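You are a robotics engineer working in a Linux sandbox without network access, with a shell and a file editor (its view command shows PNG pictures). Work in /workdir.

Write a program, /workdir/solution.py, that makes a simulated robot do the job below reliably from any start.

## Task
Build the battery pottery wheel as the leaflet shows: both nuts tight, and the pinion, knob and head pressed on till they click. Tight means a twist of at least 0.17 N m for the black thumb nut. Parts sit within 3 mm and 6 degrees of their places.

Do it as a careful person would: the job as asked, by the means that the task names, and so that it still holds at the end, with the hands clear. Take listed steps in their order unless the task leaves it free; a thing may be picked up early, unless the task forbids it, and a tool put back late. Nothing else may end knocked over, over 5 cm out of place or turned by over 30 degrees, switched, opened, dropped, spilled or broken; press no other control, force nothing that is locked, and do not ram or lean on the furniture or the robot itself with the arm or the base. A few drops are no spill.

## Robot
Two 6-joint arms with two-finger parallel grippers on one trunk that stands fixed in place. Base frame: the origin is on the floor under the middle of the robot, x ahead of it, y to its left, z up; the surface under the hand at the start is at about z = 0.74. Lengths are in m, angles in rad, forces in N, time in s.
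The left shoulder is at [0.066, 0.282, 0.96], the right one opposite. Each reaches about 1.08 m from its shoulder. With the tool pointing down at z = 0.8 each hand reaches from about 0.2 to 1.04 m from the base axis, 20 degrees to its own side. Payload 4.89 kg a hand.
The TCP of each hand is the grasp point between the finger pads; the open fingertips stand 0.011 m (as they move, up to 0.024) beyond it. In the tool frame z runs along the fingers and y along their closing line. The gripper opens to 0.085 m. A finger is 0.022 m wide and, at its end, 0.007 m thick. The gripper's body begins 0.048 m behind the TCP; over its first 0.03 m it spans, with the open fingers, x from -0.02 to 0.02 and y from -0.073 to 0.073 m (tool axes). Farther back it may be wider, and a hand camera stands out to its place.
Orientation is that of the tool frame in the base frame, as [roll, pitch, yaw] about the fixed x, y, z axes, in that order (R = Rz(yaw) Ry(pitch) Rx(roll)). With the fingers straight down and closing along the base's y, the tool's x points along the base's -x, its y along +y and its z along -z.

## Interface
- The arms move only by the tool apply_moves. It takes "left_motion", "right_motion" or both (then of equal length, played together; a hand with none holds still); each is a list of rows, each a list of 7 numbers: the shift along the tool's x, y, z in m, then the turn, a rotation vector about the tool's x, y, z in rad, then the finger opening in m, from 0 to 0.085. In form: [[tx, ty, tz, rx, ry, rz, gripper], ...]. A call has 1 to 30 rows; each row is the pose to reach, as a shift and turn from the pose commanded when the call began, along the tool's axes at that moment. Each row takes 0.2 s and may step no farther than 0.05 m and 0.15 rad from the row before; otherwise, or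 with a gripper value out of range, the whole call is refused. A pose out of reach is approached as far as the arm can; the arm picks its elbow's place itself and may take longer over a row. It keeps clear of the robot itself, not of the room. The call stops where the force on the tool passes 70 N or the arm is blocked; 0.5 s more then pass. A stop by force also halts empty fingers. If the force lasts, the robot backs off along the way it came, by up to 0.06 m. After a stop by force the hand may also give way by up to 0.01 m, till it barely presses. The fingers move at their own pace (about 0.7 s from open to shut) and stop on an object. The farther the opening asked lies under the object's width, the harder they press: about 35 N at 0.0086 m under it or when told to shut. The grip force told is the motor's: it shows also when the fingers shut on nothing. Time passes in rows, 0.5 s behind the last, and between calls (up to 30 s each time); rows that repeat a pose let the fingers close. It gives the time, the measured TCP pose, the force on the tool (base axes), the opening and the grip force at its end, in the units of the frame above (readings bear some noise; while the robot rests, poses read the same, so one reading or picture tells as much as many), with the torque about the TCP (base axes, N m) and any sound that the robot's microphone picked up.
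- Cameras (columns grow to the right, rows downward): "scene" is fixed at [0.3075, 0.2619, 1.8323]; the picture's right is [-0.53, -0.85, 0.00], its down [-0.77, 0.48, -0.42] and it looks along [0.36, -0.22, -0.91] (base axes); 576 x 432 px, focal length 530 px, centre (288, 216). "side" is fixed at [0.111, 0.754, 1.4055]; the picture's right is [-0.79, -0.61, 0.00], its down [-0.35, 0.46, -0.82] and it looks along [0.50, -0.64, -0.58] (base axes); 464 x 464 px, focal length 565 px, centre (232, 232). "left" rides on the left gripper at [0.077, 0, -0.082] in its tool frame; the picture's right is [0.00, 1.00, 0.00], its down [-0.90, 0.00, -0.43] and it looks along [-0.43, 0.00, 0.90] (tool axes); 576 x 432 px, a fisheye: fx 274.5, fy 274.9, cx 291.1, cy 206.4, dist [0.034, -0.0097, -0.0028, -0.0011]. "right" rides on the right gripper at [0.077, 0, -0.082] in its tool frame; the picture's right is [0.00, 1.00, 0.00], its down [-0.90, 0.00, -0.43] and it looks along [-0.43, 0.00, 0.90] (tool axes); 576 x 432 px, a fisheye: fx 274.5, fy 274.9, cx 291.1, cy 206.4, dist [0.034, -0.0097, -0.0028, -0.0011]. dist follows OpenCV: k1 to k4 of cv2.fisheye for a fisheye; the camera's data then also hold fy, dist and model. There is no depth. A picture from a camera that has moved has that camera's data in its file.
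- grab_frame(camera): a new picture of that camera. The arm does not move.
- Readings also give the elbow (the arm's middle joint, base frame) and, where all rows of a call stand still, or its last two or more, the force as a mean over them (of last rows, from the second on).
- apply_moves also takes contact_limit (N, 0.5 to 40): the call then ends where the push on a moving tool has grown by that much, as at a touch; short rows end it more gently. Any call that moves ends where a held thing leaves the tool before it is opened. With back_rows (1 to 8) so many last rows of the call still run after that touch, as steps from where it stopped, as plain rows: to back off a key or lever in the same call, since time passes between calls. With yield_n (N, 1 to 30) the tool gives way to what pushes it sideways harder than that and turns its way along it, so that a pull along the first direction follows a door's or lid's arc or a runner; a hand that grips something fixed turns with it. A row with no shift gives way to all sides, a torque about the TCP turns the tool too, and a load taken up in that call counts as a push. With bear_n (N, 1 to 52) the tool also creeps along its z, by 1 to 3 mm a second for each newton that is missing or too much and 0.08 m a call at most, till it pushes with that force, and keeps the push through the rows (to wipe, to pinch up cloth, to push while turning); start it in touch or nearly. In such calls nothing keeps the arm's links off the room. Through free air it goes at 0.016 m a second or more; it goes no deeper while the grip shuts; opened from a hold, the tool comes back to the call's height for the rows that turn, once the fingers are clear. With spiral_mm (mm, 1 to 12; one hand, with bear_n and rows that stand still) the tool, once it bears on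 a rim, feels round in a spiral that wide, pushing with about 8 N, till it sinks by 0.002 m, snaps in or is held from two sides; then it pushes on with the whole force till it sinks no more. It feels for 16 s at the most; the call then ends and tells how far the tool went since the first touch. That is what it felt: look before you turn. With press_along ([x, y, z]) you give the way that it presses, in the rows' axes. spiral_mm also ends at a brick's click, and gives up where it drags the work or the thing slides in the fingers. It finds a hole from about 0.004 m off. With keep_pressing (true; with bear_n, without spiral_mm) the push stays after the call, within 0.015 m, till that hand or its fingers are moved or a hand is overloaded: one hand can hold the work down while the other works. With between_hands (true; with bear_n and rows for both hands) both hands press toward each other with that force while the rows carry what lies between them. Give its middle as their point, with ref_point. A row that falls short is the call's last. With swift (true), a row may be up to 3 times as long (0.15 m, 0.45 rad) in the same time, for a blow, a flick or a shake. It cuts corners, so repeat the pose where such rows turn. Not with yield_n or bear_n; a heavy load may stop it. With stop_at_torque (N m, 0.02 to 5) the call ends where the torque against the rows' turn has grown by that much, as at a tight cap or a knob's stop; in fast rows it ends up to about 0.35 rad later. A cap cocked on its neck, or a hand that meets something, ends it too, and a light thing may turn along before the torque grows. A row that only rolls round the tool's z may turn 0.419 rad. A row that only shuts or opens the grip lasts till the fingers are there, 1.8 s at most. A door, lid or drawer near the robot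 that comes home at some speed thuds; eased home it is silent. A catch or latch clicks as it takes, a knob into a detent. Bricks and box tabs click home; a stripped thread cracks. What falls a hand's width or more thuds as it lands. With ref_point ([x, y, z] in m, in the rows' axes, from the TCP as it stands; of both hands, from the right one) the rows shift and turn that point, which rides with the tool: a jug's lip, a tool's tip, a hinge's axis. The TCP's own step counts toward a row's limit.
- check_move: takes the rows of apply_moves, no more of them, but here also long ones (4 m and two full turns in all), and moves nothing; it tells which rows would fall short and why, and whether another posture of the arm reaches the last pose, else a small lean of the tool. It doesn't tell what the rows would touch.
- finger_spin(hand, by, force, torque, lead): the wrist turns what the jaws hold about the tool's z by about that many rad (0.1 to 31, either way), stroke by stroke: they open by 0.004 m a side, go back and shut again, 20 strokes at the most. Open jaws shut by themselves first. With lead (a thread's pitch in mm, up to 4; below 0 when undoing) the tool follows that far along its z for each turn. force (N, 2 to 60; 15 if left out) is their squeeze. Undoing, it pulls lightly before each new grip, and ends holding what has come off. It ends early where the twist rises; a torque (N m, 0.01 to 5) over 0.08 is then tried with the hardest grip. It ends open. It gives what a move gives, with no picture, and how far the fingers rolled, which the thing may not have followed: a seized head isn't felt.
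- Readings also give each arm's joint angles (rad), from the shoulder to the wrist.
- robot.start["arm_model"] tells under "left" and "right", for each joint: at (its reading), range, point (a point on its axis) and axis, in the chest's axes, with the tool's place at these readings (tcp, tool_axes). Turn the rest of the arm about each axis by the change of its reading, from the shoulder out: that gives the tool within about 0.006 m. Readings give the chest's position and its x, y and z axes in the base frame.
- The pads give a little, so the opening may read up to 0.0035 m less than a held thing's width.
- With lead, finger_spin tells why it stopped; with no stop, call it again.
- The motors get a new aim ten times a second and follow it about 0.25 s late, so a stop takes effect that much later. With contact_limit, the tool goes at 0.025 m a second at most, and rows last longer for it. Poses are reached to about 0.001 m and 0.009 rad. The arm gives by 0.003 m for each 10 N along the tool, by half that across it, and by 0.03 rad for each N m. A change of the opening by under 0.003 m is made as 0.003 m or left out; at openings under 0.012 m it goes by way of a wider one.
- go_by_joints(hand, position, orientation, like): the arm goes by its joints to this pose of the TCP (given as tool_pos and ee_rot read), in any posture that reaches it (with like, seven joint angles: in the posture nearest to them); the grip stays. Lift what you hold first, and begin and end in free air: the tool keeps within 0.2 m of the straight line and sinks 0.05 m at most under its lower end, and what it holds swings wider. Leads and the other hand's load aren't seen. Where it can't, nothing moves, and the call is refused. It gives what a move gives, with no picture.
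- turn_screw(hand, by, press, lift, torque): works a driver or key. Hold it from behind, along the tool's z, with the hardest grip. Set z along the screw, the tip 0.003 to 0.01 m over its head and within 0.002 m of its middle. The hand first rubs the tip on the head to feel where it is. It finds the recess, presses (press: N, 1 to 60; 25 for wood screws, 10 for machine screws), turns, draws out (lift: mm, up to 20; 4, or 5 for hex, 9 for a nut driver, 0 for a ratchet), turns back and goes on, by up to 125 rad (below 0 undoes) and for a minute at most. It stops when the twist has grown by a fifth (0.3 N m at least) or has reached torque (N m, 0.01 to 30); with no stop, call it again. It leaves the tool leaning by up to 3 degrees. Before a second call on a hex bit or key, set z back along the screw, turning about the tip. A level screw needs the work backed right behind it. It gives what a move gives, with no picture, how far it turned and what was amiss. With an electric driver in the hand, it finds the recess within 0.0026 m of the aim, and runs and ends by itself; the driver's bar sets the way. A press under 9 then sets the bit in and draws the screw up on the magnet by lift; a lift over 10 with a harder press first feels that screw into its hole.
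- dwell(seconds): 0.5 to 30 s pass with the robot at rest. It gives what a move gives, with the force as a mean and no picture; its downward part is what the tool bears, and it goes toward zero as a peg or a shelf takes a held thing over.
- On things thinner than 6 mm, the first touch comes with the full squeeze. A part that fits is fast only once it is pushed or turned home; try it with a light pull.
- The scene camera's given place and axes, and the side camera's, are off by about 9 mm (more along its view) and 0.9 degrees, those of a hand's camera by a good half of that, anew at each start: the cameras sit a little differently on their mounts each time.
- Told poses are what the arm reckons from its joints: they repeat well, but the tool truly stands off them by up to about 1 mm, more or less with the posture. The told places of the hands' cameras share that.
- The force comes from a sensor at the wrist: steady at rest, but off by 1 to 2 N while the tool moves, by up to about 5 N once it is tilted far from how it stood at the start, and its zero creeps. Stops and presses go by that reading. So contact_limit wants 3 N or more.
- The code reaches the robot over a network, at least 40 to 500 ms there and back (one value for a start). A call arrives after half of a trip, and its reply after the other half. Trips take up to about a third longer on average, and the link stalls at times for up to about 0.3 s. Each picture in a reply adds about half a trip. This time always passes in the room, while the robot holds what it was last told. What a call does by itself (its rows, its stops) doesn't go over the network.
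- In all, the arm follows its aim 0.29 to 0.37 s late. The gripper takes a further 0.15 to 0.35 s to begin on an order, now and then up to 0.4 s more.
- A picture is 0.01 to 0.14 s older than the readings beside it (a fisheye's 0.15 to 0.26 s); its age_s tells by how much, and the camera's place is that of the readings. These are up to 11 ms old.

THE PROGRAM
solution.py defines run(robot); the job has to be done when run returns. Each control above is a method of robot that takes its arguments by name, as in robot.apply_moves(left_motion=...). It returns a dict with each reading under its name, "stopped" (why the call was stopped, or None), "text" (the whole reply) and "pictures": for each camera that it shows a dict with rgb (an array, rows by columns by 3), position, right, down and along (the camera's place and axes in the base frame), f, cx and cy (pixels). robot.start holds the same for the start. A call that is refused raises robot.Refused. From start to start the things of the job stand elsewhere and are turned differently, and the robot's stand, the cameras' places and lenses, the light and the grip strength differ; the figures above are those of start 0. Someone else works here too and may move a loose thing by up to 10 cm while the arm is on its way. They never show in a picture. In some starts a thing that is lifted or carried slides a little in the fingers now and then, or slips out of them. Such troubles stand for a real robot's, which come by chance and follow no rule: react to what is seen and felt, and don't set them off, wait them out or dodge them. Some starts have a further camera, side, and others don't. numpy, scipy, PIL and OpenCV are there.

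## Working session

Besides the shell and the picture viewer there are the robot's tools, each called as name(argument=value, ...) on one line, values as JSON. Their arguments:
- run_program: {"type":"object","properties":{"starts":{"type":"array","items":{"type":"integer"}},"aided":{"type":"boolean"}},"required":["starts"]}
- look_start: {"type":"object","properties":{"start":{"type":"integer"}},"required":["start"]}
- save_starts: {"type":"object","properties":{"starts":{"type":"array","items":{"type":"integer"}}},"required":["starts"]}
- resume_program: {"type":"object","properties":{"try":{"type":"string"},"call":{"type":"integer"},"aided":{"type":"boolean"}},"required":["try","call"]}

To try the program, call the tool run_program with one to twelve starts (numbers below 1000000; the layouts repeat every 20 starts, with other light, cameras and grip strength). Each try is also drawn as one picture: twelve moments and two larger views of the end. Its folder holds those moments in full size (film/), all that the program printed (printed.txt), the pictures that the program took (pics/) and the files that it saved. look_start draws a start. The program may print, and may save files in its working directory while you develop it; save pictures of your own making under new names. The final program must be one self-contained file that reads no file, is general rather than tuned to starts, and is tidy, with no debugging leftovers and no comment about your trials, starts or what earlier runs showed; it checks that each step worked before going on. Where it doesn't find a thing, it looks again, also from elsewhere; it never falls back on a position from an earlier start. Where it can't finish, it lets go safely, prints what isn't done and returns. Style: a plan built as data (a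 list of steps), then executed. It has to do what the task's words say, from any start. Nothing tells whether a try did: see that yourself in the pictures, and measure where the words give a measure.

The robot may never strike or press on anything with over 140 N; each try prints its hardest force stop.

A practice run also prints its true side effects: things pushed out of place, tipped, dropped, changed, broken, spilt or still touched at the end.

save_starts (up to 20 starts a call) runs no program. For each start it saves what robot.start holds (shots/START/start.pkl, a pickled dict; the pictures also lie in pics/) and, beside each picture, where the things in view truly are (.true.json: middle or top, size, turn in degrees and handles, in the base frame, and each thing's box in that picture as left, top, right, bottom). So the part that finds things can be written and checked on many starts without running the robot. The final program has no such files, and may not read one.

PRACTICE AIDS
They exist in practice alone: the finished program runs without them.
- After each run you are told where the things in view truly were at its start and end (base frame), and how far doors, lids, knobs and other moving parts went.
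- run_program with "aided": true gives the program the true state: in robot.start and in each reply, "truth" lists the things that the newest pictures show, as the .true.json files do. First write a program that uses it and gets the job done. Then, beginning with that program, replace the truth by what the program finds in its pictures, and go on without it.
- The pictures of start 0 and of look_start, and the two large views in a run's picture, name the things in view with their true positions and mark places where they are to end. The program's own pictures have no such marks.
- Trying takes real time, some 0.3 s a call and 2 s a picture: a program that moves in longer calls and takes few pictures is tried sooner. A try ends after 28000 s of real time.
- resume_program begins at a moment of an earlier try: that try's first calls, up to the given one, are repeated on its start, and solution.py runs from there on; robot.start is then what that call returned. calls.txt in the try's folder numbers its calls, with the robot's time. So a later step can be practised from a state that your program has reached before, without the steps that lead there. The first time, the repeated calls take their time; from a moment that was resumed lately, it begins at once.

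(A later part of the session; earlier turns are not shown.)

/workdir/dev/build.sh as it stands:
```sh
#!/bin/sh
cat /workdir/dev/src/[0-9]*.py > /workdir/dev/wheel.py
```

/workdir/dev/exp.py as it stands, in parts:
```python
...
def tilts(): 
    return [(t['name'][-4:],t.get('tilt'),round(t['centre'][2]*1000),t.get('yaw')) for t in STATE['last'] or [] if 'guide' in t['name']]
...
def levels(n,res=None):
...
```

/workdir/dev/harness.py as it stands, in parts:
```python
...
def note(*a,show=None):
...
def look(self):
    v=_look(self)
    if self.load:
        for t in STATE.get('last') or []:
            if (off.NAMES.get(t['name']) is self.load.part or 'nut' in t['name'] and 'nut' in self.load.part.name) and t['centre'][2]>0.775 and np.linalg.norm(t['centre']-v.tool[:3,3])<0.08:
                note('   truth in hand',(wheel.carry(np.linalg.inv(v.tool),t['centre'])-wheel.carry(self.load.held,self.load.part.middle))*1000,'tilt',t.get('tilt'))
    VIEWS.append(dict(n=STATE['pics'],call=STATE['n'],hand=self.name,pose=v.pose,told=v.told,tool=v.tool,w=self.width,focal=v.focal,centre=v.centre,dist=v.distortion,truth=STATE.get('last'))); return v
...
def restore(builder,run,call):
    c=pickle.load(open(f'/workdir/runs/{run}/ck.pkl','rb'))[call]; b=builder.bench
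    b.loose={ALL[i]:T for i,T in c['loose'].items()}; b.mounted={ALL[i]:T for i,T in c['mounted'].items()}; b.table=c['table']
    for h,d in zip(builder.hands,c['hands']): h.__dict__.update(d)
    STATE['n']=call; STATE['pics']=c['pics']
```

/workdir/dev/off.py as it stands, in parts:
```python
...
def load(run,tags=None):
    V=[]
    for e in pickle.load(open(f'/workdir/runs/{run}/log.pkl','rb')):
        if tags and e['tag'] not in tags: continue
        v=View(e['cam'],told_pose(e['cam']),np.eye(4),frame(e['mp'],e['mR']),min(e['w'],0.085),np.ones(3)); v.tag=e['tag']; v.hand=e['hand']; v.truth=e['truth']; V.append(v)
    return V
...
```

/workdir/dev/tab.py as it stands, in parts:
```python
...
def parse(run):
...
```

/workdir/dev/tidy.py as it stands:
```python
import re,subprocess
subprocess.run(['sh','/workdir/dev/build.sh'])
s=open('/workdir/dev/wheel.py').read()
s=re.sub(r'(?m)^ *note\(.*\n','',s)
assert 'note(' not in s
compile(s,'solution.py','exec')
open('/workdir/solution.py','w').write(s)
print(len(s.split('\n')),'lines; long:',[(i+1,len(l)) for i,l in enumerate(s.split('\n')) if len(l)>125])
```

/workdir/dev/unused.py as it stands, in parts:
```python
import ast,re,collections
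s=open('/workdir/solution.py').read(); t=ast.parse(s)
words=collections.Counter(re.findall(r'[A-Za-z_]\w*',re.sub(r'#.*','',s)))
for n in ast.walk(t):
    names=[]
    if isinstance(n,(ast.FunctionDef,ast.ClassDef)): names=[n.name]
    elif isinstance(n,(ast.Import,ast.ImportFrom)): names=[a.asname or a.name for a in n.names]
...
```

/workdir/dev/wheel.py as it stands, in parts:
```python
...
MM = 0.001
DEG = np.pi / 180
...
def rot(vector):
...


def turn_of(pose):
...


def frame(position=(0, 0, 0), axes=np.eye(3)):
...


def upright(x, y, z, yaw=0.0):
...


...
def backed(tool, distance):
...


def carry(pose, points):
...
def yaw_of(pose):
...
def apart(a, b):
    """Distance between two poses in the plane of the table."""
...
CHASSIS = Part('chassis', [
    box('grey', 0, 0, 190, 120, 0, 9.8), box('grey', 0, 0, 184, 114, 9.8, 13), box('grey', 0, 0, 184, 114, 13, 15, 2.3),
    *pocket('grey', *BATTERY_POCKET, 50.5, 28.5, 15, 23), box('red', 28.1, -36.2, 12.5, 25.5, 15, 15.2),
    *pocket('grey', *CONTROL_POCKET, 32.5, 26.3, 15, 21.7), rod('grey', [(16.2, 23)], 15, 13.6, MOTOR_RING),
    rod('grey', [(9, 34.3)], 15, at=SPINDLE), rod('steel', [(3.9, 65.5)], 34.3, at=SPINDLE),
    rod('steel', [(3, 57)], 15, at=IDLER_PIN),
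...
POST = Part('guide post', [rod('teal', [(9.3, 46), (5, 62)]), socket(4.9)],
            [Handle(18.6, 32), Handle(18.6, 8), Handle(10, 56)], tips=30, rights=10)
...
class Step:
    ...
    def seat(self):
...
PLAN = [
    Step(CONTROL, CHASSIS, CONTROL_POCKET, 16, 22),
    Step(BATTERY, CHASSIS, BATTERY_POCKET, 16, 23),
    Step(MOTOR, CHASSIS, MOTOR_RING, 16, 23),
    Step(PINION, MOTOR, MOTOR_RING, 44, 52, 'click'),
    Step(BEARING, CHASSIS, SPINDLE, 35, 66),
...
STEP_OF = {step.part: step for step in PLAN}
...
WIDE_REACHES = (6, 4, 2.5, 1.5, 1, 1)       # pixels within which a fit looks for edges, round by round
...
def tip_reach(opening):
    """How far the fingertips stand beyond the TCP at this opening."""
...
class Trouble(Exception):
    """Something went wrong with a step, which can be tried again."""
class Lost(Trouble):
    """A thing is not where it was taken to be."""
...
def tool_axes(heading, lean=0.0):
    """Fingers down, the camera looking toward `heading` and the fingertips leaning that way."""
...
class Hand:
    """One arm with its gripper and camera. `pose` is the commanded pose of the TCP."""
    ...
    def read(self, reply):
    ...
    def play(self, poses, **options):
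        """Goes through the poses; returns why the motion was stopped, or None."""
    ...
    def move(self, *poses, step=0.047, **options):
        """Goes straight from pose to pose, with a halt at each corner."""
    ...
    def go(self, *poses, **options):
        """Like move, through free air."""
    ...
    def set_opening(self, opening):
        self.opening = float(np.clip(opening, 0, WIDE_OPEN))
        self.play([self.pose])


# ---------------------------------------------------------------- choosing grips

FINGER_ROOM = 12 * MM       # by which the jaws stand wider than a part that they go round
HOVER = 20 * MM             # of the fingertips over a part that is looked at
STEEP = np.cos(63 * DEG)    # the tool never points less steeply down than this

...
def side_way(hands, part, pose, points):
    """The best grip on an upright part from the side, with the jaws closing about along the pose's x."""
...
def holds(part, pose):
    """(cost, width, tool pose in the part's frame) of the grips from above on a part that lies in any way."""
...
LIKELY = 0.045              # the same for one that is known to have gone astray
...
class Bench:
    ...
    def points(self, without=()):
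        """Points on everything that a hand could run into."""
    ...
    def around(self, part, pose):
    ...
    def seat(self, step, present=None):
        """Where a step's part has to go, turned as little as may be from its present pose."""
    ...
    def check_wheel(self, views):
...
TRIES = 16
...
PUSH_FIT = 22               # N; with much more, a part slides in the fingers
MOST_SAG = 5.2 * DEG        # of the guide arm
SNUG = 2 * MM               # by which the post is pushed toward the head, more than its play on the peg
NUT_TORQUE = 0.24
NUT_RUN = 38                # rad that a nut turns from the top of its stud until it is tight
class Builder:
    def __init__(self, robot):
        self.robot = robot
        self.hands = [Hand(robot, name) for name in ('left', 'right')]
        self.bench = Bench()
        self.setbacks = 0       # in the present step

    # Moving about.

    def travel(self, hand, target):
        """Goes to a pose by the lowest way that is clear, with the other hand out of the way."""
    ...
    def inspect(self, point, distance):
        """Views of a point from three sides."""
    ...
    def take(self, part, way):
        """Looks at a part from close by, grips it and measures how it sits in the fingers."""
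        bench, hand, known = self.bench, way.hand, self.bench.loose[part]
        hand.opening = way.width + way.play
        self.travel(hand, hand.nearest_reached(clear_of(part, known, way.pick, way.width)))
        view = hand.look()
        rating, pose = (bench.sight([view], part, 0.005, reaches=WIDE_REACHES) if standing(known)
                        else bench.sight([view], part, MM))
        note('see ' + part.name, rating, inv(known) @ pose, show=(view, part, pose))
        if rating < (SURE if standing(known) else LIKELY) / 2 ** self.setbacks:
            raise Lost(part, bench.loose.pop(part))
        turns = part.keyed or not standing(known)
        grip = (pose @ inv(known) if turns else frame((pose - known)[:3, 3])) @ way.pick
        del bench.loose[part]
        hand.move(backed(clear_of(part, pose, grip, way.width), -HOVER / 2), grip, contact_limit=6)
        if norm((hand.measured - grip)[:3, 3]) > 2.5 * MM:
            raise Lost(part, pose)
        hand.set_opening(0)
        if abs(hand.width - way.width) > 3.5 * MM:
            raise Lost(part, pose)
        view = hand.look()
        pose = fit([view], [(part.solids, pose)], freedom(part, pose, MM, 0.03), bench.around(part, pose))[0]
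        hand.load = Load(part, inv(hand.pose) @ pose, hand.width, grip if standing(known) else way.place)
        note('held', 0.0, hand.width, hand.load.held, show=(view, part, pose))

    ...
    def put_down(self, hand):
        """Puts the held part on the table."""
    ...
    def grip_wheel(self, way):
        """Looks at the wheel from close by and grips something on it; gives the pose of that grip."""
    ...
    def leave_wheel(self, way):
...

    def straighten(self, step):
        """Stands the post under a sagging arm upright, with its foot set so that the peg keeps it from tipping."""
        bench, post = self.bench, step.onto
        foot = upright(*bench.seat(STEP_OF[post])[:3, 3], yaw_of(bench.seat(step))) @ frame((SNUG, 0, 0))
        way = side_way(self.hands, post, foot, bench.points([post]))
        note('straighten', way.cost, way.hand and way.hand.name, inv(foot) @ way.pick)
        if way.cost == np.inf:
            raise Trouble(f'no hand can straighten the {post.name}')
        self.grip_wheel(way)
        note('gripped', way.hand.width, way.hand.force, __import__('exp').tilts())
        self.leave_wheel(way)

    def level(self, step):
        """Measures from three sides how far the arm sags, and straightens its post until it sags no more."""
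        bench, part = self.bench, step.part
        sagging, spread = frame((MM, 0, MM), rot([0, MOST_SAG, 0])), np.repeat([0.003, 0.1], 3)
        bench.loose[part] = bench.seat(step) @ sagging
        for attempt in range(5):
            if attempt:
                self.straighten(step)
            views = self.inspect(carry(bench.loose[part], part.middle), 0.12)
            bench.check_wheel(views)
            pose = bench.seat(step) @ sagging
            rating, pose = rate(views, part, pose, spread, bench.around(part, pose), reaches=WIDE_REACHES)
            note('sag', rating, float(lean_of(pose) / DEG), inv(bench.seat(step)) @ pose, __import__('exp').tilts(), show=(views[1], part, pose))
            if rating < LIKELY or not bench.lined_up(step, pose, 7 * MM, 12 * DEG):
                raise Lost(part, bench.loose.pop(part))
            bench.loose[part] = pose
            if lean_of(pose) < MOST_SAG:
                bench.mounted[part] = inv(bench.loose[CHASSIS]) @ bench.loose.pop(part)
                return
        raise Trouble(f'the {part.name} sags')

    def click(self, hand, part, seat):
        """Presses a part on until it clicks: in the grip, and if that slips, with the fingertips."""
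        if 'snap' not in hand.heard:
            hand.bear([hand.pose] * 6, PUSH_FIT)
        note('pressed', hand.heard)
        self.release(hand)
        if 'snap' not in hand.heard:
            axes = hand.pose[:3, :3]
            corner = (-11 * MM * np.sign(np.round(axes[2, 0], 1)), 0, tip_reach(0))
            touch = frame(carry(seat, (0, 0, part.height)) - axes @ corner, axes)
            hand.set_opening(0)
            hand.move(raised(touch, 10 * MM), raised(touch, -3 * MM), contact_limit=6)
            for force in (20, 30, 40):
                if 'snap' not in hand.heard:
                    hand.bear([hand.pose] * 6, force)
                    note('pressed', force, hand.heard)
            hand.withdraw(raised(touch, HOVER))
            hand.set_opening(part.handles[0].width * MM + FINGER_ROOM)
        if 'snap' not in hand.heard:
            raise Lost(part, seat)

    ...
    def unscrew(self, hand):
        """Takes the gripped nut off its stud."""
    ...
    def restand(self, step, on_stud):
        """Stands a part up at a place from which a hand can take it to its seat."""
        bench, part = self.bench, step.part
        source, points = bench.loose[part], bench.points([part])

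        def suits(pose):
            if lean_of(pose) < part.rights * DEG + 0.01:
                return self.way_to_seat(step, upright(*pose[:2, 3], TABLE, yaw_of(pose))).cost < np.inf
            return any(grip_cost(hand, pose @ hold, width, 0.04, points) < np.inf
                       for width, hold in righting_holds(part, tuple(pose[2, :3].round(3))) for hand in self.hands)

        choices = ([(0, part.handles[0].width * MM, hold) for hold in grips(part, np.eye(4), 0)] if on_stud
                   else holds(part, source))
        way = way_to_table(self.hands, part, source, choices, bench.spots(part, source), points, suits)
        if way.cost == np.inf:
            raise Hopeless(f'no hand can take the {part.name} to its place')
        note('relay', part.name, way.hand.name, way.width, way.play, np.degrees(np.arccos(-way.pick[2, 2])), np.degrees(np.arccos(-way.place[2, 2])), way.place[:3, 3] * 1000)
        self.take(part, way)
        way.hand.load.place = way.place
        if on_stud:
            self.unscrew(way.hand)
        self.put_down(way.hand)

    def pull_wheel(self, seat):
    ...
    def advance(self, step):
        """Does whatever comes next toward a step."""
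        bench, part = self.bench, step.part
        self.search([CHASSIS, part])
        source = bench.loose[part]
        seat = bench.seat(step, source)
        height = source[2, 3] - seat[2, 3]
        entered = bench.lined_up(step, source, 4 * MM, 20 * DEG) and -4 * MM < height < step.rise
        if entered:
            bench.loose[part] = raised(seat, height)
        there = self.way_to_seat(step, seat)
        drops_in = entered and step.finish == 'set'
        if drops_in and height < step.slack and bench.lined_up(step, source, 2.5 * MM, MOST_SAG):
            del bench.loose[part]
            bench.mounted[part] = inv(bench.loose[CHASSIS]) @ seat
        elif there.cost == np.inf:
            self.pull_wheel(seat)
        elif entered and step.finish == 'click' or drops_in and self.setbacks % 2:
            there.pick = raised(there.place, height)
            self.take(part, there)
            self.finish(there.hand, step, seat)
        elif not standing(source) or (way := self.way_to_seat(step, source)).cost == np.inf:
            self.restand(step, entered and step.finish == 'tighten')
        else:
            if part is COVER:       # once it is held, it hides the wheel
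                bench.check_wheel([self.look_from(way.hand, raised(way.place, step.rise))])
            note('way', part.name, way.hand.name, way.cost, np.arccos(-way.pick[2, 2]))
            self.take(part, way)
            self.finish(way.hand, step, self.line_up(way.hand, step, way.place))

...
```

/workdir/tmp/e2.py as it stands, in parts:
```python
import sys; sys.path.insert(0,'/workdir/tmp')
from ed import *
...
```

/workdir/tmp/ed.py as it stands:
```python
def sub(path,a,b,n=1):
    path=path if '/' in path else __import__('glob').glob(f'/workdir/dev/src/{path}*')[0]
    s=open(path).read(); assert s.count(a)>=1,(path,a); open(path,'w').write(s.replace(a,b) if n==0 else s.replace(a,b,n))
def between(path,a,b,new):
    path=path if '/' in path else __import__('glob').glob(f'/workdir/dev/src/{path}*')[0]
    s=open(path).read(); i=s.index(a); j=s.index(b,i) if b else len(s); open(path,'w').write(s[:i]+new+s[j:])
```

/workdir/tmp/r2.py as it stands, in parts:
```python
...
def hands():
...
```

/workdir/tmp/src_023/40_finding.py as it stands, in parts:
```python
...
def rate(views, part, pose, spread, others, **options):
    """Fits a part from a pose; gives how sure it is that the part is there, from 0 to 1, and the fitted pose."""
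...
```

```bash
cd /workdir; cat >> dev/exp.py <<'EOF'
def pinch2(res,variants,reps=3,turn=-70,side=1):
    def body(robot):
        b=Builder(robot); bench=b.bench; harness.restore(b,*res); step=PLAN[-1]; hand=b.hands[side]; w=18.6*MM; play=10*MM
        def tool(snug,z=0,back=0,lean=55,h=24,depth=6):
            foot=upright(*bench.seat(STEP_OF[POST])[:3,3],yaw_of(bench.seat(step)))@frame((snug*MM,0,z*MM),rot([0,-back*DEG,0]))
            return backed(foot@frame((0,0,h*MM),tool_axes(turn*DEG,lean*DEG)),tip_reach(w)-depth*MM)
        def T(): hand.look(); return '/'.join(f'{t[1]}' for t in tilts())+f"y{tilts()[-1][3]:.0f}"
        hand.opening=w+play; b.travel(hand,backed(tool(0),0.055))
        for v in variants:
          hand.go(backed(tool(0),0.055)); bench.check_wheel([hand.look()]); hand.go(backed(tool(0),0.045),tool(0),contact_limit=6)
          for k in range(reps):
            hand.go(tool(-2)); hand.set_opening(0); hand.set_opening(w+play); out=[T()]
            hand.go(tool(*v[0])); idle=hand.force; hand.set_opening(0)
            for m in v[1:]: hand.move(tool(*m),step=MM)
            out+=[(hand.force-idle).round(0),T()]
            hand.set_opening(w+play)
            print(v if k==0 else '',*out,T())
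            hand.go(tool(0))
        hand.go(backed(hand.pose,0.055))
    return body
EOF
cat > solution.py <<'EOF'
import sys; sys.path.insert(0,'/workdir/dev')
import harness, exp
def run(robot): harness.run(robot, exp.pinch2(('024_start41',124),[[(2,),(2,-1.5)],[(0,),(0,-1.5),(2,-1.5)],[(2,),(2,0,2),(2,-1.2,2)],[(2,),(2,-3),(2,-1)],[(1,),(1,-1.2)],[(1.5,0,2),(1.5,-1.2,2),(1,-1.2,0)]]))
EOF
for s in 30 28; do echo == $s; grep -E "sag|PROVOKE|TROUBLE|relay|STOP" runs/024_start$s/notes.txt | sed 's/\[ *[-0-9. ]*\] \[(/[(/' | cut -c1-100; done
```

```text
== 30
[117 418s p42] sag 0.49 7.78 [('post', 4, 837, -54.0), (' arm', 8, 856, 1.0)]
[134 461s p46] sag 0.49 7.03 [('post', 3, 836, -54.0), (' arm', 7, 856, 2.0)]
[151 502s p50] sag 0.49 5.69 [('post', 2, 836, -54.0), (' arm', 5, 857, -4.0)]
[168 544s p54] sag 0.49 4.68 [('post', 1, 836, -54.0), (' arm', 5, 857, -4.0)]
[168 544s p54] PROVOKE
[185 585s p58] sag 0.48 8.06 [('post', 4, 837, -53.0), (' arm', 8, 856, -3.0)]
[202 626s p62] sag 0.51 5.43 [('post', 2, 836, -52.0), (' arm', 6, 857, -6.0)]
[202 626s p62] TROUBLE the guide arm is not where it should be
[216 688s p68] relay guide arm left 0.021 0.012 5.61 0 [580. 0. 767.3]
[246 769s p77] sag 0.47 7.89 [('post', 4, 837, -51.0), (' arm', 8, 856, -1.0)]
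[263 811s p81] sag 0.49 6.12 [('post', 3, 836, -51.0), (' arm', 6, 856, 0.0)]
[280 853s p85] sag 0.50 5.51 [('post', 2, 836, -51.0), (' arm', 6, 857, 0.0)]
[297 895s p89] sag 0.51 5.12 [('post', 1, 836, -52.0), (' arm', 5, 857, -1.0)]
[297 895s p89] PROVOKE
[314 936s p93] sag 0.48 7.88 [('post', 4, 837, -51.0), (' arm', 8, 856, 1.0)]
[331 978s p97] sag 0.50 6.25 [('post', 3, 836, -50.0), (' arm', 6, 856, 1.0)]
[348 1020s p101] sag 0.50 5.23 [('post', 2, 836, -50.0), (' arm', 5, 857, 1.0)]
[365 1062s p105] sag 0.51 5.82 [('post', 2, 836, -51.0), (' arm', 6, 857, 1.0)]
[382 1105s p109] sag 0.51 6.41 [('post', 3, 836, -50.0), (' arm', 7, 856, 2.0)]
[382 1105s p109] TROUBLE the guide arm sags
[382 1105s p109] relay guide arm left 0.021 0.012 0 0 [580. 0. 767.3]
[412 1163s p118] sag 0.51 5.78 [('post', 2, 836, -49.0), (' arm', 6, 857, -1.0)]
[429 1205s p122] sag 0.50 5.32 [('post', 2, 836, -49.0), (' arm', 5, 857, -1.0)]
[446 1248s p126] sag 0.50 4.85 [('post', 1, 836, -49.0), (' arm', 5, 857, -1.0)]
[446 1248s p126] PROVOKE
[463 1290s p130] sag 0.48 7.72 [('post', 4, 837, -48.0), (' arm', 8, 856, 0.0)]
[480 1333s p134] sag 0.51 5.88 [('post', 2, 836, -48.0), (' arm', 6, 857, 0.0)]
[497 1376s p138] sag 0.50 5.89 [('post', 2, 836, -49.0), (' arm', 6, 857, -1.0)]
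[514 1420s p142] sag 0.51 6.29 [('post', 2, 836, -49.0), (' arm', 6, 856, -1.0)]
[531 1464s p146] sag 0.50 6.21 [('post', 2, 836, -49.0), (' arm', 6, 857, -1.0)]
[531 1464s p146] TROUBLE the guide arm sags
[531 1464s p146] relay guide arm left 0.021 0.012 0 0 [580. 0. 767.3]
[537 1479s p148] TROUBLE the guide arm is not where it should be
[554 1543s p154] relay guide arm left 0.021 0.012 40.00 40.00 [591.2 -4.1 767.4]
[585 1632s p163] sag 0.50 6.15 [('post', 2, 836, -49.0), (' arm', 6, 856, -1.0)]
[602 1676s p167] sag 0.50 4.37 [('post', 1, 836, -49.0), (' arm', 5, 857, 0.0)]
== 28
[121 409s p42] sag 0.34 7.33 [('post', 4, 837, 167.0), (' arm', 8, 856, -62.0)]
[135 437s p46] sag 0.35 6.77 [('post', 3, 836, 166.0), (' arm', 7, 856, -61.0)]
[149 466s p50] sag 0.44 3.75 [('post', 0, 836, 166.0), (' arm', 4, 857, -61.0)]
[149 466s p50] PROVOKE
[163 495s p54] sag 0.35 8.41 [('post', 5, 837, 166.0), (' arm', 8, 856, -61.0)]
[177 523s p58] sag 0.36 7.93 [('post', 4, 837, 165.0), (' arm', 8, 856, -63.0)]
[191 552s p62] sag 0.38 6.32 [('post', 2, 836, 165.0), (' arm', 6, 856, -62.0)]
[205 581s p66] sag 0.41 5.41 [('post', 2, 836, 166.0), (' arm', 6, 857, -62.0)]
[219 610s p70] sag 0.44 6.41 [('post', 2, 836, 167.0), (' arm', 6, 857, -62.0)]
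[219 610s p70] TROUBLE the guide arm sags
[219 610s p70] relay guide arm left 0.021 0.012 0 0 [ 555. -125. 767.3]
[252 676s p79] sag 0.42 7.70 [('post', 3, 836, 166.0), (' arm', 7, 856, -62.0)]
[266 705s p83] sag 0.42 6.03 [('post', 2, 836, 166.0), (' arm', 5, 857, -62.0)]
[280 734s p87] sag 0.44 5.65 [('post', 1, 836, 167.0), (' arm', 5, 857, -61.0)]
[294 763s p91] sag 0.39 5.18 [('post', 0, 836, 166.0), (' arm', 4, 857, -61.0)]
[294 763s p91] PROVOKE
[308 792s p95] sag 0.31 8.20 [('post', 4, 837, 167.0), (' arm', 8, 856, -59.0)]
[322 821s p99] sag 0.31 6.71 [('post', 3, 836, 168.0), (' arm', 7, 856, -58.0)]
[322 821s p99] TROUBLE the guide arm is not where it should be
[336 873s p105] relay guide arm left 0.021 0.012 7.56 0 [ 555. -125. 767.3]
[370 959s p114] sag 0.35 9.49 [('post', 4, 837, 168.0), (' arm', 8, 856, -63.0)]
[384 989s p118] sag 0.36 7.25 [('post', 3, 836, 169.0), (' arm', 7, 856, -60.0)]
[398 1018s p122] sag 0.39 6.05 [('post', 2, 836, 168.0), (' arm', 6, 857, -61.0)]
[412 1047s p126] sag 0.44 4.62 [('post', 0, 836, 168.0), (' arm', 4, 857, -61.0)]
[412 1047s p126] PROVOKE
[426 1076s p130] sag 0.35 7.94 [('post', 4, 837, 169.0), (' arm', 8, 856, -61.0)]
[440 1104s p134] sag 0.36 6.38 [('post', 3, 836, 168.0), (' arm', 7, 856, -61.0)]
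[454 1133s p138] sag 0.38 5.86 [('post', 2, 836, 168.0), (' arm', 6, 857, -61.0)]
[468 1161s p142] sag 0.43 5.81 [('post', 2, 836, 169.0), (' arm', 5, 857, -60.0)]
[482 1190s p146] sag 0.42 3.76 [('post', 0, 836, 169.0), (' arm', 4, 857, -60.0)]
```

resume_program(try="024_start41", call=124, aided=true)

```text
start 41: the program ran to its end; ended at 855 s after 232 calls; force stops 0; side effects: none; picture: runs/026_start41/film.png
truly, at the start (base frame, m): wheel chassis middle [0.74, 0.15, 0.776], turned -90.0 degrees; battery pack middle [0.614, 0.419, 0.749], turned -106.0 degrees; blue speed control middle [0.763, 0.336, 0.77], turned 162.0 degrees; motor middle [0.678, 0.345, 0.758], turned -60.0 degrees; black spacer sleeve middle [0.674, 0.007, 0.754], turned -136.0 degrees; brass thrust bearing middle [0.612, 0.161, 0.744], turned -2.0 degrees; yellow idler gear middle [0.655, -0.076, 0.748], turned -29.0 degrees; spindle gear middle [0.78, -0.313, 0.763], turned 21.0 degrees; green wheel cover middle [0.967, 0.499, 0.775], turned -176.0 degrees; purple slip pan middle [0.947, -0.186, 0.753], turned -9.0 degrees; teal guide post middle [0.572, 0.3, 0.771], turned 89.0 degrees; teal guide arm middle [0.852, -0.091, 0.747], turned -112.0 degrees; red pinion middle [0.899, 0.129, 0.748], turned 91.0 degrees; black thumb nut middle [0.728, -0.063, 0.746], turned -162.0 degrees; black thumb nut middle [0.627, 0.04, 0.746], turned -53.0 degrees; white speed knob middle [0.748, 0.282, 0.748], turned -84.0 degrees
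truly, at the end (base frame, m): wheel chassis middle [0.741, 0.15, 0.776], turned -90.0 degrees; battery pack middle [0.614, 0.419, 0.749], turned -106.0 degrees; blue speed control middle [0.763, 0.336, 0.77], turned 162.0 degrees; motor middle [0.678, 0.345, 0.758], turned -60.0 degrees; black spacer sleeve middle [0.674, 0.007, 0.754], turned -136.0 degrees; brass thrust bearing middle [0.612, 0.161, 0.744], turned -2.0 degrees; yellow idler gear middle [0.655, -0.076, 0.748], turned -29.0 degrees; spindle gear middle [0.78, -0.313, 0.763], turned 21.0 degrees; green wheel cover middle [0.741, 0.15, 0.786], turned -90.0 degrees; purple slip pan middle [0.742, 0.185, 0.818], turned -24.0 degrees; teal guide post middle [0.775, 0.115, 0.836], turned 37.0 degrees; teal guide arm middle [0.767, 0.136, 0.857], turned 111.0 degrees; red pinion middle [0.899, 0.129, 0.748], turned 91.0 degrees; black thumb nut middle [0.728, -0.063, 0.746], turned -162.0 degrees; black thumb nut middle [0.786, 0.07, 0.811], turned -78.0 degrees; white speed knob middle [0.748, 0.282, 0.748], turned -84.0 degrees
[(2,), (2, -1.5)] 5/8y116 [-0. -3.  1.] 1/4y114 0/4y114
 5/8y115 [ 3. -2.  1.] 2/5y115 0/4y116
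 4/8y116 [ 2. -2.  2.] 2/5y116 0/4y117
[(0,), (0, -1.5), (2, -1.5)] 4/8y118 [ 1. -3.  2.] 2/5y117 2/5y117
 2/5y118 [-0. -3.  3.] 1/4y118 0/4y118
 4/8y118 [ 2. -1.  4.] 1/4y118 0/4y119
[(2,), (2, 0, 2), (2, -1.2, 2)] 4/8y119 [ 3. -2.  1.] 2/4y120 1/5y120
 4/8y120 [ 3. -2.  1.] 1/3y120 0/4y120
 4/8y121 [ 3. -2.  1.] 1/3y121 0/4y121
[(2,), (2, -3), (2, -1)] 4/8y120 [ 3. -2.  0.] 2/6y119 2/6y119
 4/8y119 [ 4. -2.  1.] 2/5y118 0/4y118
 4/8y120 [ 1. -3. -0.] 2/5y119 0/4y119
[(1,), (1, -1.2)] 4/8y119 [ 1. -1.  2.] 2/6y119 1/5y119
 4/8y120 [ 0. -2.  1.] 1/5y118 0/4y118
 4/8y119 [ 0. -3.  1.] 2/5y118 2/6y119
[(1.5, 0, 2), (1.5, -1.2, 2), (1, -1.2, 0)] 4/8y119 [ 3. -2.  2.] 2/6y117 0/4y117
 0/4y117 [ 1. -2.  3.] 1/5y117 0/4y117
 4/8y116 [ 2. -2.  2.] 2/6y110 2/5y111
sim 855.0 real 618 cpu 5 pics 103
```

```bash
cd /workdir; cat > tmp/e3.py <<'EOF'
import sys; sys.path.insert(0,'/workdir/tmp')
from ed import *
between('70',"    def straighten(","    def click(",'''    def straighten(self, step):
        """Grips the post under a sagging arm, aims the arm and sets the post down so that its peg keeps it upright."""
        bench, post, aim = self.bench, step.onto, yaw_of(self.bench.loose[step.part])
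        foot = upright(*bench.seat(STEP_OF[post])[:3, 3], aim) @ frame((SNUG, 0, 0))
        setting = foot @ upright(0, 0, -SNUG, yaw_of(bench.seat(step)) - aim) @ inv(foot)
        way = side_way(self.hands, post, foot, bench.points([post]))
        note('straighten', way.cost, way.hand and way.hand.name)
        if way.cost == np.inf:
            raise Trouble(f'no hand can straighten the {post.name}')
        way.hand.move(self.grip_wheel(way) @ inv(way.pick) @ setting @ way.pick, step=MM)
        self.leave_wheel(way)

    def level(self, step):
        """Measures from three sides how the arm sits, and straightens its post until it sits well."""
        bench, part = self.bench, step.part
        sagging, spread = frame((MM, 0, MM), rot([0, MOST_ASKEW, 0])), np.repeat([0.003, 0.1], 3)
        bench.loose[part] = bench.seat(step) @ sagging
        for attempt in range(6):
            if attempt:
                self.straighten(step)
            views = self.inspect(carry(bench.loose[part], part.middle), 0.12)
            bench.check_wheel(views)
            seat = bench.seat(step)
            rating, pose = rate(views, part, seat @ sagging, spread, bench.around(part, seat), reaches=WIDE_REACHES)
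            askew = norm(turn_of(inv(seat) @ pose))
            note('sag', rating, float(askew / DEG), inv(seat) @ pose, __import__('exp').tilts(), show=(views[1], part, pose))
            if rating < LIKELY or apart(pose, seat) > 7 * MM or askew > 3 * MOST_ASKEW:
                raise Lost(part, bench.loose.pop(part))
            bench.loose[part] = pose
            if askew < MOST_ASKEW:
                bench.mounted[part] = inv(bench.loose[CHASSIS]) @ bench.loose.pop(part)
                return
        raise Trouble(f'the {part.name} sags')

''')
sub('70',"""MOST_SAG = 5.2 * DEG        # of the guide arm
SNUG = 2 * MM               # by which the post is pushed toward the head, more than its play on the peg
""","""MOST_ASKEW = 5.2 * DEG      # that a part may sit in its place
SNUG = 2 * MM               # by which the post is pushed toward the head and down, more than its play
""")
sub('70',"2.5 * MM, MOST_SAG)","2.5 * MM, MOST_ASKEW)")
sub('50',"""        self.play([self.pose])
""",'''        self.play([self.pose])

    def grip(self, width):
        """Shuts on a thing of this width and tells whether it is there. Wide jaws that miss it stop short."""
        self.set_opening(width - 9 * MM if width > 0.03 else 0)
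        self.opening = 0
        return abs(self.width - width) < 3.5 * MM
''')
sub('70',"""        if norm((hand.measured - grip)[:3, 3]) > 2.5 * MM:
            raise Lost(part, pose)
        hand.set_opening(0)
        if abs(hand.width - way.width) > 3.5 * MM:
            raise Lost(part, pose)
""","""        if norm((hand.measured - grip)[:3, 3]) > 2.5 * MM or not hand.grip(way.width):
            raise Lost(part, pose)
""")
sub('70',"""        hand.set_opening(0)
        return grip
""","""        if not hand.grip(way.width):
            raise Trouble('the fingers missed their hold on the wheel')
        return grip
""")
sub('70',"""        self.setbacks = 0       # in the present step
""","""        self.setbacks = 0       # in the present step
        self.slipped = []       # widths of the holds that have failed on the part that is being stood up
""")
sub('70',"""                   else holds(part, source))
""","""                   else [(cost + 30 * self.slipped.count(width), width, hold)
                         for cost, width, hold in holds(part, source)])
""")
sub('70',"""        self.take(part, way)
        way.hand.load.place = way.place
        if on_stud:
            self.unscrew(way.hand)
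        self.put_down(way.hand)
""","""        self.slipped.append(way.width)
        self.take(part, way)
        way.hand.load.place = way.place
        if on_stud:
            self.unscrew(way.hand)
        self.put_down(way.hand)
        self.slipped = []
""")
sub('70',"""        self.setbacks = 0
        for _ in range(TRIES):""","""        self.setbacks, self.slipped = 0, []
        for _ in range(TRIES):""")
EOF
python tmp/e3.py; sh dev/build.sh; cat dev/src/40_finding.py
```

```text
# ---------------------------------------------------------------- finding things

def likeness(seen, expected):
    """How well colours agree, from 0 to 1. Shade counts for little, hue for much."""
    ratio = np.log(seen + np.float32(35)) - np.log(expected + np.float32(35))
    shade = ratio.mean(-1)
    hue = ((ratio - shade[..., None]) ** 2).sum(-1)
    return np.exp(-0.5 * (hue / 0.11 ** 2 + (shade / np.where(shade < 0, 0.4, 0.25)) ** 2))


def likeness_to(view, colours, seen):
    """Likeness to the best of the named materials."""
    blends = np.array([(0, 1, 0), (0.5, 0.5, 0), (1, 0, 0), (0.6, 0, 0.4), (0.2, 0, 0.8), (-0.2, 0, 1.2)])
    faces = np.minimum(np.concatenate([blends @ COLOURS[colour] for colour in colours]) * view.gain, 255)
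    return np.max([likeness(seen, face) for face in faces.astype(np.float32)], axis=0)


def likeness_to_wood(view, seen):
    """Likeness to the table, which an overexposed picture shows in its true hue only in the shade."""
    wood = WOOD * view.gain
    return np.maximum(likeness(seen, np.minimum(wood, 255)), likeness(seen, wood * min(1, 255 / wood.max())))


def inland(corners, points):
    """How far inside a convex, counter-clockwise outline the points lie."""
    inward = unit(np.roll(corners, -1, 0) - corners) @ [[0, 1], [-1, 0]]
    return (points[..., :2] @ inward.T - (corners * inward).sum(1)).min(-1)


class Backdrop:
    """A view at half size, and how well the table and the things already known explain each pixel."""

    def __init__(self, view, known, table):
        self.view = view
        self.seen = cv2.pyrDown(view.rgb).astype(np.float32)
        pixels = lattice((0, 0), np.array(self.seen.shape[:2]) - 1, 1)[..., ::-1] * 2
        rays = view.rays(pixels)
        self.explained = likeness_to_wood(view, self.seen)
        self.open = inland(table, view.on_table(rays)) > 0.008
        for part, pose in known:
            low, high = view.window(part, pose, 6)
            near = ((pixels >= low) & (pixels <= high)).all(-1)
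            which, level = np.full(near.shape, -1), np.zeros(near.shape)
            _, which[near], level[near] = cast([(part.solids, pose)], view.eye, rays[near])
            covered, fits = maximum_filter(which >= 0, 3), np.ones(near.shape)
            if part is not LEAFLET:
                fits[covered] = likeness_to(view, {solid.colour for solid in part.solids}, self.seen[covered])
            # A dark part stands out from the chassis only if the plate's even grey is taken strictly.
            plate = ~maximum_filter((which != 2) | (level < 0.99), 3)
            if part is CHASSIS and plate.any():
                fits[plate] = likeness(self.seen[plate], np.median(self.seen[plate], axis=0)) ** 2
                fits *= 3
            self.explained[covered] = np.maximum(self.explained, fits)[covered]
            self.open |= covered
        unscreened = cast(view.screens, view.eye, rays.reshape(-1, 3))[1] < 0
        self.open &= view.inside(pixels) & unscreened.reshape(self.open.shape)

    def novelty(self, colours):
        """For each pixel, the chance that it shows one of the materials where none is known to be."""
        fits = likeness_to(self.view, colours, self.seen)
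        return (fits / (fits + self.explained + 0.03)).astype(np.float32)


def candidates(backdrops, part, points, allowed, count):
    """Of the allowed points of a lattice, those at which the views agree on something of the part's colour."""
    total, weight = 0, 0.3
    for backdrop in backdrops:
        view = backdrop.view
        size = min((part.high - part.low)[:2]) / 2 * view.focal[0] / 2 / (view.eye[2] - TABLE)
        novelty, shown = np.maximum(backdrop.novelty([part.colour]), 0.2) - 0.2, backdrop.open.astype(np.float32)
        inner, outer = (cv2.GaussianBlur(novelty * shown, (0, 0), k * size)
                        / (cv2.GaussianBlur(shown, (0, 0), k * size) + 0.01) for k in (0.5, 1.5))
        pixels = view.project(points)
        trust = sample(shown, pixels / 2) * view.inside(pixels) * unit(view.eye - points)[..., 2] ** 4
        total, weight = total + trust * sample(inner - 0.7 * outer, pixels / 2), weight + trust
    votes = allowed * total / weight
    peaks = (votes == maximum_filter(votes, 7)) & (votes > max(0.02, 0.2 * votes.max()))
    return points[peaks][np.argsort(-votes[peaks])[:count]]


class Trial:
    """Rates poses of a part near one point by how its colours fill its silhouette, and only that."""

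    def __init__(self, backdrops, part, point, others):
        self.part, self.patches = part, []
        reach = norm(part.high - part.middle) * 1.2 + 10 * MM
        for backdrop in backdrops:
            view = backdrop.view
            radius = reach * view.focal[0] / norm(point - view.eye)
            patch = lattice((-radius, -radius), (radius, radius), max(1, radius / 22))
            pixels = view.project(point) + patch.reshape(-1, 2)
            pixels = pixels[view.inside(pixels) & (sample(backdrop.open.astype(np.float32), pixels / 2) > 0.9)]
            rays, seen = view.rays(pixels), sample(view.rgb.astype(np.float32), pixels)
            explained = sample(backdrop.explained.astype(np.float32), pixels / 2)
            fits = {colour: likeness_to(view, [colour], seen) for colour in {s.colour for s in part.solids}}
            chances = np.array([fits[s.colour] / (fits[s.colour] + explained + 0.03) for s in part.solids])
            self.patches.append((view.eye, rays, cast(others, view.eye, rays)[0], chances))

    def gain(self, pose):
        total = 0
        for eye, rays, hidden_beyond, chances in self.patches:
            depth, which, _ = cast([(self.part.solids, pose)], eye, rays)
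            shown = np.flatnonzero(depth < hidden_beyond)
            total += (chances[which[shown], shown] - 0.3).sum()
        return total

    def climb(self, pose, steps):
        """Improves a pose by shifts and by turns about the part's middle, in ever smaller steps."""
        best, middle = self.gain(pose), frame(self.part.middle)
        for scale in (1, 0.5, 0.25):
            for _ in range(4):
                before = best
                for step in np.diag(steps)[np.flatnonzero(steps)] * scale:
                    for sign in (1, -1):
                        tried = pose @ middle @ nudge(sign * step) @ inv(middle)
                        gain = self.gain(tried)
                        if gain > best:
                            best, pose = gain, tried
                            break
                if best == before:
                    break
        return best, pose


def colour_match(view, part, pose, others):
    """The share that a part explains of what stands out from the background in and close round its silhouette.

    Also sets how the part's material is lit in the view.
    """
    low, high = view.window(part, pose, 10)
    grid = lattice(low, high, max(1, (high - low).max() / 70))
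    shape, pixels, scene = grid.shape[:2], grid.reshape(-1, 2), [(part.solids, pose), *others]
    rays = view.rays(pixels)
    _, which, level = cast(scene, view.eye, rays)
    own = (which >= 0) & (which < len(part.solids))
    near = maximum_filter(own.reshape(shape), 11).ravel() & view.inside(pixels)
    near &= cast(view.screens, view.eye, rays)[1] < 0
    if (own & near).sum() < 20:
        return 0.0
    seen, inner = np.log(sample(view.rgb, pixels)[near] + 35.0), maximum_filter(own.reshape(shape), 3).ravel()[near]

    def misfit(colours):
        colours = cv2.GaussianBlur(colours.reshape(*shape, 3), (0, 0), 1).reshape(-1, 3)
        error = seen - np.log(colours[near] + 35)
        error -= 0.75 * error.mean(1, keepdims=True)
        return ((error - 0.8 * error.mean()) ** 2).sum(1)

    def misfit_in(light):
        view.light[part.colour] = light
        return misfit(view.colours(scene, which, level))[inner].sum()

    under_hand = norm(carry(pose, part.middle) - view.tool[:3, 3]) < 0.07
    best = misfit_in(min((0, 0.4, 0.8, 1.2) + (-0.25, -0.45, -0.65) * bool(under_hand), key=misfit_in))
    bare = misfit(view.paint(others, pixels))
    alike = np.min([misfit(view.colours(scene, 0 * which, 0 * level + facing)) for facing in (0, 0.5, 1)], axis=0)
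    return max(0, bare[inner].sum() - best) / (bare[inner].sum() + np.maximum(bare - alike, 0)[~inner].sum())


def rate(views, part, pose, spread, others, **options):
    """Fits a part from a pose; gives how sure it is that the part is there, from 0 to 1, and the fitted pose."""
    for view in views:
        colour_match(view, part, pose, others)
    phases = (0, -1 / 3, 1 / 3) if isinstance(part.solids[0], Gear) else (0,)
    starts = [pose @ upright(0, 0, 0, phase * part.period * DEG) for phase in phases]
    pose, support = max((fit(views, [(part.solids, start)], spread, others, **options) for start in starts),
                        key=lambda result: result[1])
    return support * np.mean([colour_match(view, part, pose, others) for view in views]) ** 2, pose


def cloud_of(things):
    return np.concatenate([np.zeros((0, 3))] + [carry(pose, part.cloud) for part, pose in things])


def neighbours(known, part, pose):
    return [(thing.solids, at) for thing, at in known
            if thing is not part and apart(at, pose) < thing.radius + part.radius + 0.05]


def headroom(points, known):
    """Height of each point over the table, or over the top of what is known to stand there."""
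    eye = points.mean(0) + (0, 0, 100)
    depth = cast([(part.solids, pose) for part, pose in known], eye, unit(points - eye))[0]
    return np.minimum(depth - norm(points - eye, axis=1), points[:, 2] - TABLE)


def best_views(backdrops, part, point, count=3):
    """The backdrops that show a place largest and from most nearly above."""
    def merit(backdrop):
        view = backdrop.view
        shown = view.shows(point + lattice((-1, -1, 0), (1, 1, 0), 1).reshape(-1, 3) * 0.6 * part.radius).mean()
        return shown ** 2 * (view.eye[2] - point[2]) / norm(view.eye - point) ** 2
    merits = np.array([merit(backdrop) for backdrop in backdrops])
    return [backdrops[i] for i in np.argsort(-merits)[:count] if merits[i] >= 0.2 * merits.max()]


def match_standing(backdrops, part, point, yaws, known):
    """The best (rating, pose) of a part that stands upright with its core near a point."""
    chosen, others = best_views(backdrops, part, point), neighbours(known, part, frame(point))
    trial = Trial(chosen, part, point, others)
    core, views = frame(part.core), [backdrop.view for backdrop in chosen]
    starts = sorted((upright(*point, yaw) @ inv(core) for yaw in yaws), key=trial.gain)[-4:]
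    steps = [part.radius / 6, part.radius / 6, 0, 0, 0, 0.15 * part.keyed]
    pose = max((trial.climb(start, steps) for start in starts), key=lambda result: result[0])[1]
    reaches = (12, 8, 5, 3, 2, 1.5) if part.radius > 0.1 else (3, 2, 1.5, 1, 1)
    matches = [rate(views, part, pose, freedom(part, pose, 0.01), others, reaches=reaches)]
    if part.period == 360:      # its outline may be much the same when it is turned round
        twin = matches[0][1] @ frame(part.middle) @ upright(0, 0, 0, np.pi) @ frame(-part.middle)
        matches.append(rate(views, part, twin, freedom(part, twin, 0.01), others, reaches=reaches))
    return max(matches, key=lambda match: match[0])


def settled(part, pose):
    """The nearest pose in which a part stays on the table by itself."""
    up, core = pose[2, :3], frame(part.core)
    tilt = min((0, *part.rests), key=lambda rest: abs(rest * DEG - lean_of(pose))) * DEG
    side = np.arctan2(up[1], up[0])
    side -= wrap(side, np.pi / 2) * part.keyed
    rest = np.array([np.sin(tilt) * np.cos(side), np.sin(tilt) * np.sin(side), np.cos(tilt)])
    pose = pose @ core @ frame(axes=rot(unit(np.cross(rest, up)) * np.arccos(min(1, rest @ up)))) @ inv(core)
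    return raised(pose, TABLE - carry(pose, part.cloud)[:, 2].min())


def match_fallen(backdrops, part, point, known):
    """The best (rating, pose) of a part that rests in any way with its core near a point."""
    chosen, others = best_views(backdrops, part, point), neighbours(known, part, frame(point))
    views, trial = [backdrop.view for backdrop in chosen], Trial(chosen, part, point, others)
    size, core, steepest = norm(part.high - part.middle), frame(part.core), max(part.rests) + 20

    def borne(pose):
        """From 0 to 1, how well a pose neither floats nor lies in something; only the cover is hollow."""
        heights = headroom(carry(pose, part.cloud), known)
        sunk = (heights < -2 * MM).mean() * (part is not COVER)
        return np.exp(-(sunk / 0.2) ** 2 - (max(0, heights.min()) / 0.005) ** 2)

    def refined(pose):
        rating, pose = rate(views, part, pose, np.repeat([0.005, 0.15], 3), others,
                            reaches=(12, 8) * (part is COVER) + (5, 3, 2, 1.5, 1, 1))
        cloud, rest = carry(pose, part.cloud), settled(part, pose)
        found = [(rating * borne(pose), raised(pose, max(0, TABLE - cloud[:, 2].min())))]
        if norm(carry(rest, part.cloud) - cloud, axis=1).max() < 7 * MM:
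            rating, rest = rate(views, part, rest, freedom(part, rest, 0.002), others)
            found.append((1.3 * rating * borne(rest), rest))
        return found if lean_of(pose) < steepest * DEG else [(0, rest)]

    spins, matches = range(0, part.period, 45) if part.keyed else [0], []
    for tilt in [tilt for tilt in (0, 15, 40, 65, 90, 120, 150, 180) if tilt < steepest]:
        steps = np.array([size / 6, size / 6, size / 6, 0.25 * (tilt > 0), 0.25 * (tilt > 0), 0.25 * part.keyed])
        tilted = frame(axes=rot([0, tilt * DEG, 0]))
        starts = [upright(*point, heading * DEG) @ tilted @ upright(0, 0, 0, spin * DEG) @ inv(core)
                  for heading in range(0, 360 if tilt % 180 or part.keyed else 1, 30) for spin in spins]
        for start in sorted(starts, key=trial.gain)[-2:]:
            matches += refined(trial.climb(start, steps)[1])
    # Much the same outline shows when the part is turned round or over.
    for axis in [0, 1, 2, 0, 1, 2] if part.keyed else [0, 0]:
        twin = max(matches, key=lambda match: match[0])[1] @ core @ frame(axes=rot(np.pi * np.eye(3)[axis])) @ inv(core)
        matches += refined(twin) if lean_of(twin) < steepest * DEG else []
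    rating, pose = max(matches, key=lambda match: match[0])
    return rating, part.overturned(pose) if part.reversible and pose[2, 2] < 0 else pose


def table_outline(views):
    """The corners of the table's top, as far as the views show it."""
    cells = lattice((0.2, -0.8, TABLE), (1.3, 0.8, TABLE), 0.01)[:, :, 0]
    votes = 0
    for view in views:
        shown = view.shows(cells.reshape(-1, 3)).reshape(cells.shape[:2])
        votes = votes + shown * (likeness_to_wood(view, sample(view.rgb, view.project(cells))) - 0.45)
    wooden = cv2.morphologyEx((votes > 0).astype(np.uint8), cv2.MORPH_OPEN, np.ones((7, 7))) > 0
    return cv2.convexHull(cells[wooden][:, :2].astype(np.float32))[:, 0]
```

```bash
cd /workdir; cat > solution.py <<'EOF'
import sys; sys.path.insert(0,'/workdir/dev')
import harness, exp
def run(robot): harness.run(robot, exp.levels(4,('024_start41',124)))
EOF
```

```text
(no output)
```

resume_program(try="024_start41", call=124, aided=true)

```text
start 41: the program ran to its end; ended at 1124 s after 230 calls; force stops 0; side effects: none; picture: runs/027_start41/film.png
truly, at the start (base frame, m): wheel chassis middle [0.74, 0.15, 0.776], turned -90.0 degrees; battery pack middle [0.614, 0.419, 0.749], turned -106.0 degrees; blue speed control middle [0.763, 0.336, 0.77], turned 162.0 degrees; motor middle [0.678, 0.345, 0.758], turned -60.0 degrees; black spacer sleeve middle [0.674, 0.007, 0.754], turned -136.0 degrees; brass thrust bearing middle [0.612, 0.161, 0.744], turned -2.0 degrees; yellow idler gear middle [0.655, -0.076, 0.748], turned -29.0 degrees; spindle gear middle [0.78, -0.313, 0.763], turned 21.0 degrees; green wheel cover middle [0.967, 0.499, 0.775], turned -176.0 degrees; purple slip pan middle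 [0.947, -0.186, 0.753], turned -9.0 degrees; teal guide post middle [0.572, 0.3, 0.771], turned 89.0 degrees; teal guide arm middle [0.852, -0.091, 0.747], turned -112.0 degrees; red pinion middle [0.899, 0.129, 0.748], turned 91.0 degrees; black thumb nut middle [0.728, -0.063, 0.746], turned -162.0 degrees; black thumb nut middle [0.627, 0.04, 0.746], turned -53.0 degrees; white speed knob middle [0.748, 0.282, 0.748], turned -84.0 degrees
truly, at the end (base frame, m): wheel chassis middle [0.741, 0.15, 0.776], turned -90.0 degrees; battery pack middle [0.614, 0.419, 0.749], turned -106.0 degrees; blue speed control middle [0.763, 0.336, 0.77], turned 162.0 degrees; motor middle [0.678, 0.345, 0.758], turned -60.0 degrees; black spacer sleeve middle [0.674, 0.007, 0.754], turned -136.0 degrees; brass thrust bearing middle [0.612, 0.161, 0.744], turned -2.0 degrees; yellow idler gear middle [0.655, -0.076, 0.748], turned -29.0 degrees; spindle gear middle [0.78, -0.313, 0.763], turned 21.0 degrees; green wheel cover middle [0.741, 0.15, 0.786], turned -90.0 degrees; purple slip pan middle [0.742, 0.185, 0.818], turned -24.0 degrees; teal guide post middle [0.775, 0.114, 0.836], turned 30.0 degrees; teal guide arm middle [0.765, 0.135, 0.857], turned 115.0 degrees; red pinion middle [0.899, 0.129, 0.748], turned 91.0 degrees; black thumb nut middle [0.728, -0.063, 0.746], turned -162.0 degrees; black thumb nut middle [0.785, 0.07, 0.811], turned -78.0 degrees; white speed knob middle [0.748, 0.282, 0.748], turned -84.0 degrees
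first [('post', 0, 836, 29.0), (' arm', 4, 857, 115.0)]
[('post', 0, 836, 29.0), (' arm', 4, 857, 115.0)]
[('post', 0, 836, 29.0), (' arm', 4, 857, 115.0)]
[('post', 0, 836, 29.0), (' arm', 4, 857, 115.0)]
[('post', 0, 836, 30.0), (' arm', 4, 857, 115.0)]
sim 1124.1 real 757 cpu 29 pics 96
```

```bash
cd /workdir; grep -E "sag|straighten|PROVOKE|TROUBLE|relay|STOP" runs/027_start41/notes.txt | cut -c1-150
```

```text
[124 0s p43] relay guide arm left 0.021 0.012 0 0 [630. 50. 767.3]
[154 565s p52] sag 0.39 7.71 [ 2.6 -1.3 1.3 -26.1 131.6 -10.5] [('post', 4, 837, 28.0), (' arm', 8, 856, 114.0)]
[154 565s p52] straighten 6.81 right
[172 615s p56] sag 0.36 3.85 [ -0.1 -0.4 1.1 -32.2 59.1 1.5] [('post', 0, 836, 29.0), (' arm', 4, 857, 115.0)]
[172 615s p56] PROVOKE
[172 615s p56] straighten 4.37 right
[190 665s p60] sag 0.39 9.02 [ 2.5 -0. 1.2 -59.5 142.6 30.4] [('post', 4, 837, 30.0), (' arm', 8, 856, 116.0)]
[190 665s p60] straighten 7.65 right
[208 715s p64] sag 0.40 4.16 [ 0.1 -0.3 0.7 -18.3 69. 13.5] [('post', 0, 836, 29.0), (' arm', 4, 857, 115.0)]
[208 715s p64] PROVOKE
[208 715s p64] straighten 4.51 right
[226 765s p68] sag 0.37 8.33 [ 2.7 -0.4 1.5 -49.5 136.1 14. ] [('post', 4, 837, 29.0), (' arm', 8, 856, 115.0)]
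[226 765s p68] straighten 7.27 right
[244 815s p72] sag 0.37 4.41 [ 0.1 -0.4 0.9 -37. 66.4 12.1] [('post', 0, 836, 29.0), (' arm', 4, 857, 115.0)]
[244 815s p72] PROVOKE
[244 815s p72] straighten 4.47 right
[262 865s p76] sag 0.43 8.50 [ 2.7 -0.5 1. -48.2 139.8 -11.1] [('post', 4, 837, 28.0), (' arm', 8, 856, 114.0)]
[262 865s p76] straighten 6.76 right
[280 916s p80] sag 0.39 5.45 [ 0.8 -0.6 0.5 -38. 87.1 3.4] [('post', 1, 836, 29.0), (' arm', 5, 857, 115.0)]
[280 916s p80] straighten 7.08 right
[298 966s p84] sag 0.38 3.98 [ 0.2 -0.3 0.8 -29.3 63. -0.6] [('post', 0, 836, 29.0), (' arm', 4, 857, 115.0)]
[298 966s p84] PROVOKE
[298 966s p84] straighten 4.59 right
[316 1016s p88] sag 0.39 8.54 [ 2.7 0.2 1.3 -59.8 135.8 13.9] [('post', 5, 837, 31.0), (' arm', 8, 856, 115.0)]
[316 1016s p88] straighten 7.25 right
[334 1066s p92] sag 0.41 5.38 [ 0.5 -0.7 0.7 -32.1 88.2 3.5] [('post', 1, 836, 30.0), (' arm', 5, 857, 115.0)]
[334 1066s p92] straighten 7.09 right
[352 1117s p96] sag 0.39 4.08 [ 0.1 -0.3 1. -25.4 65.9 9.8] [('post', 0, 836, 30.0), (' arm', 4, 857, 115.0)]
```

```bash
cd /workdir; python dev/tidy.py; python dev/unused.py; awk 'length>120' solution.py; grep -n "note(\|__import__\|open(" solution.py; python -c "import ast;ast.parse(open('solution.py').read())"; python -m pyflakes solution.py 2>/dev/null; cp solution.py tmp/solution_028.py; wc -l solution.py
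```

```text
1930 lines; long: []
unused in curves eye
1929 solution.py
```

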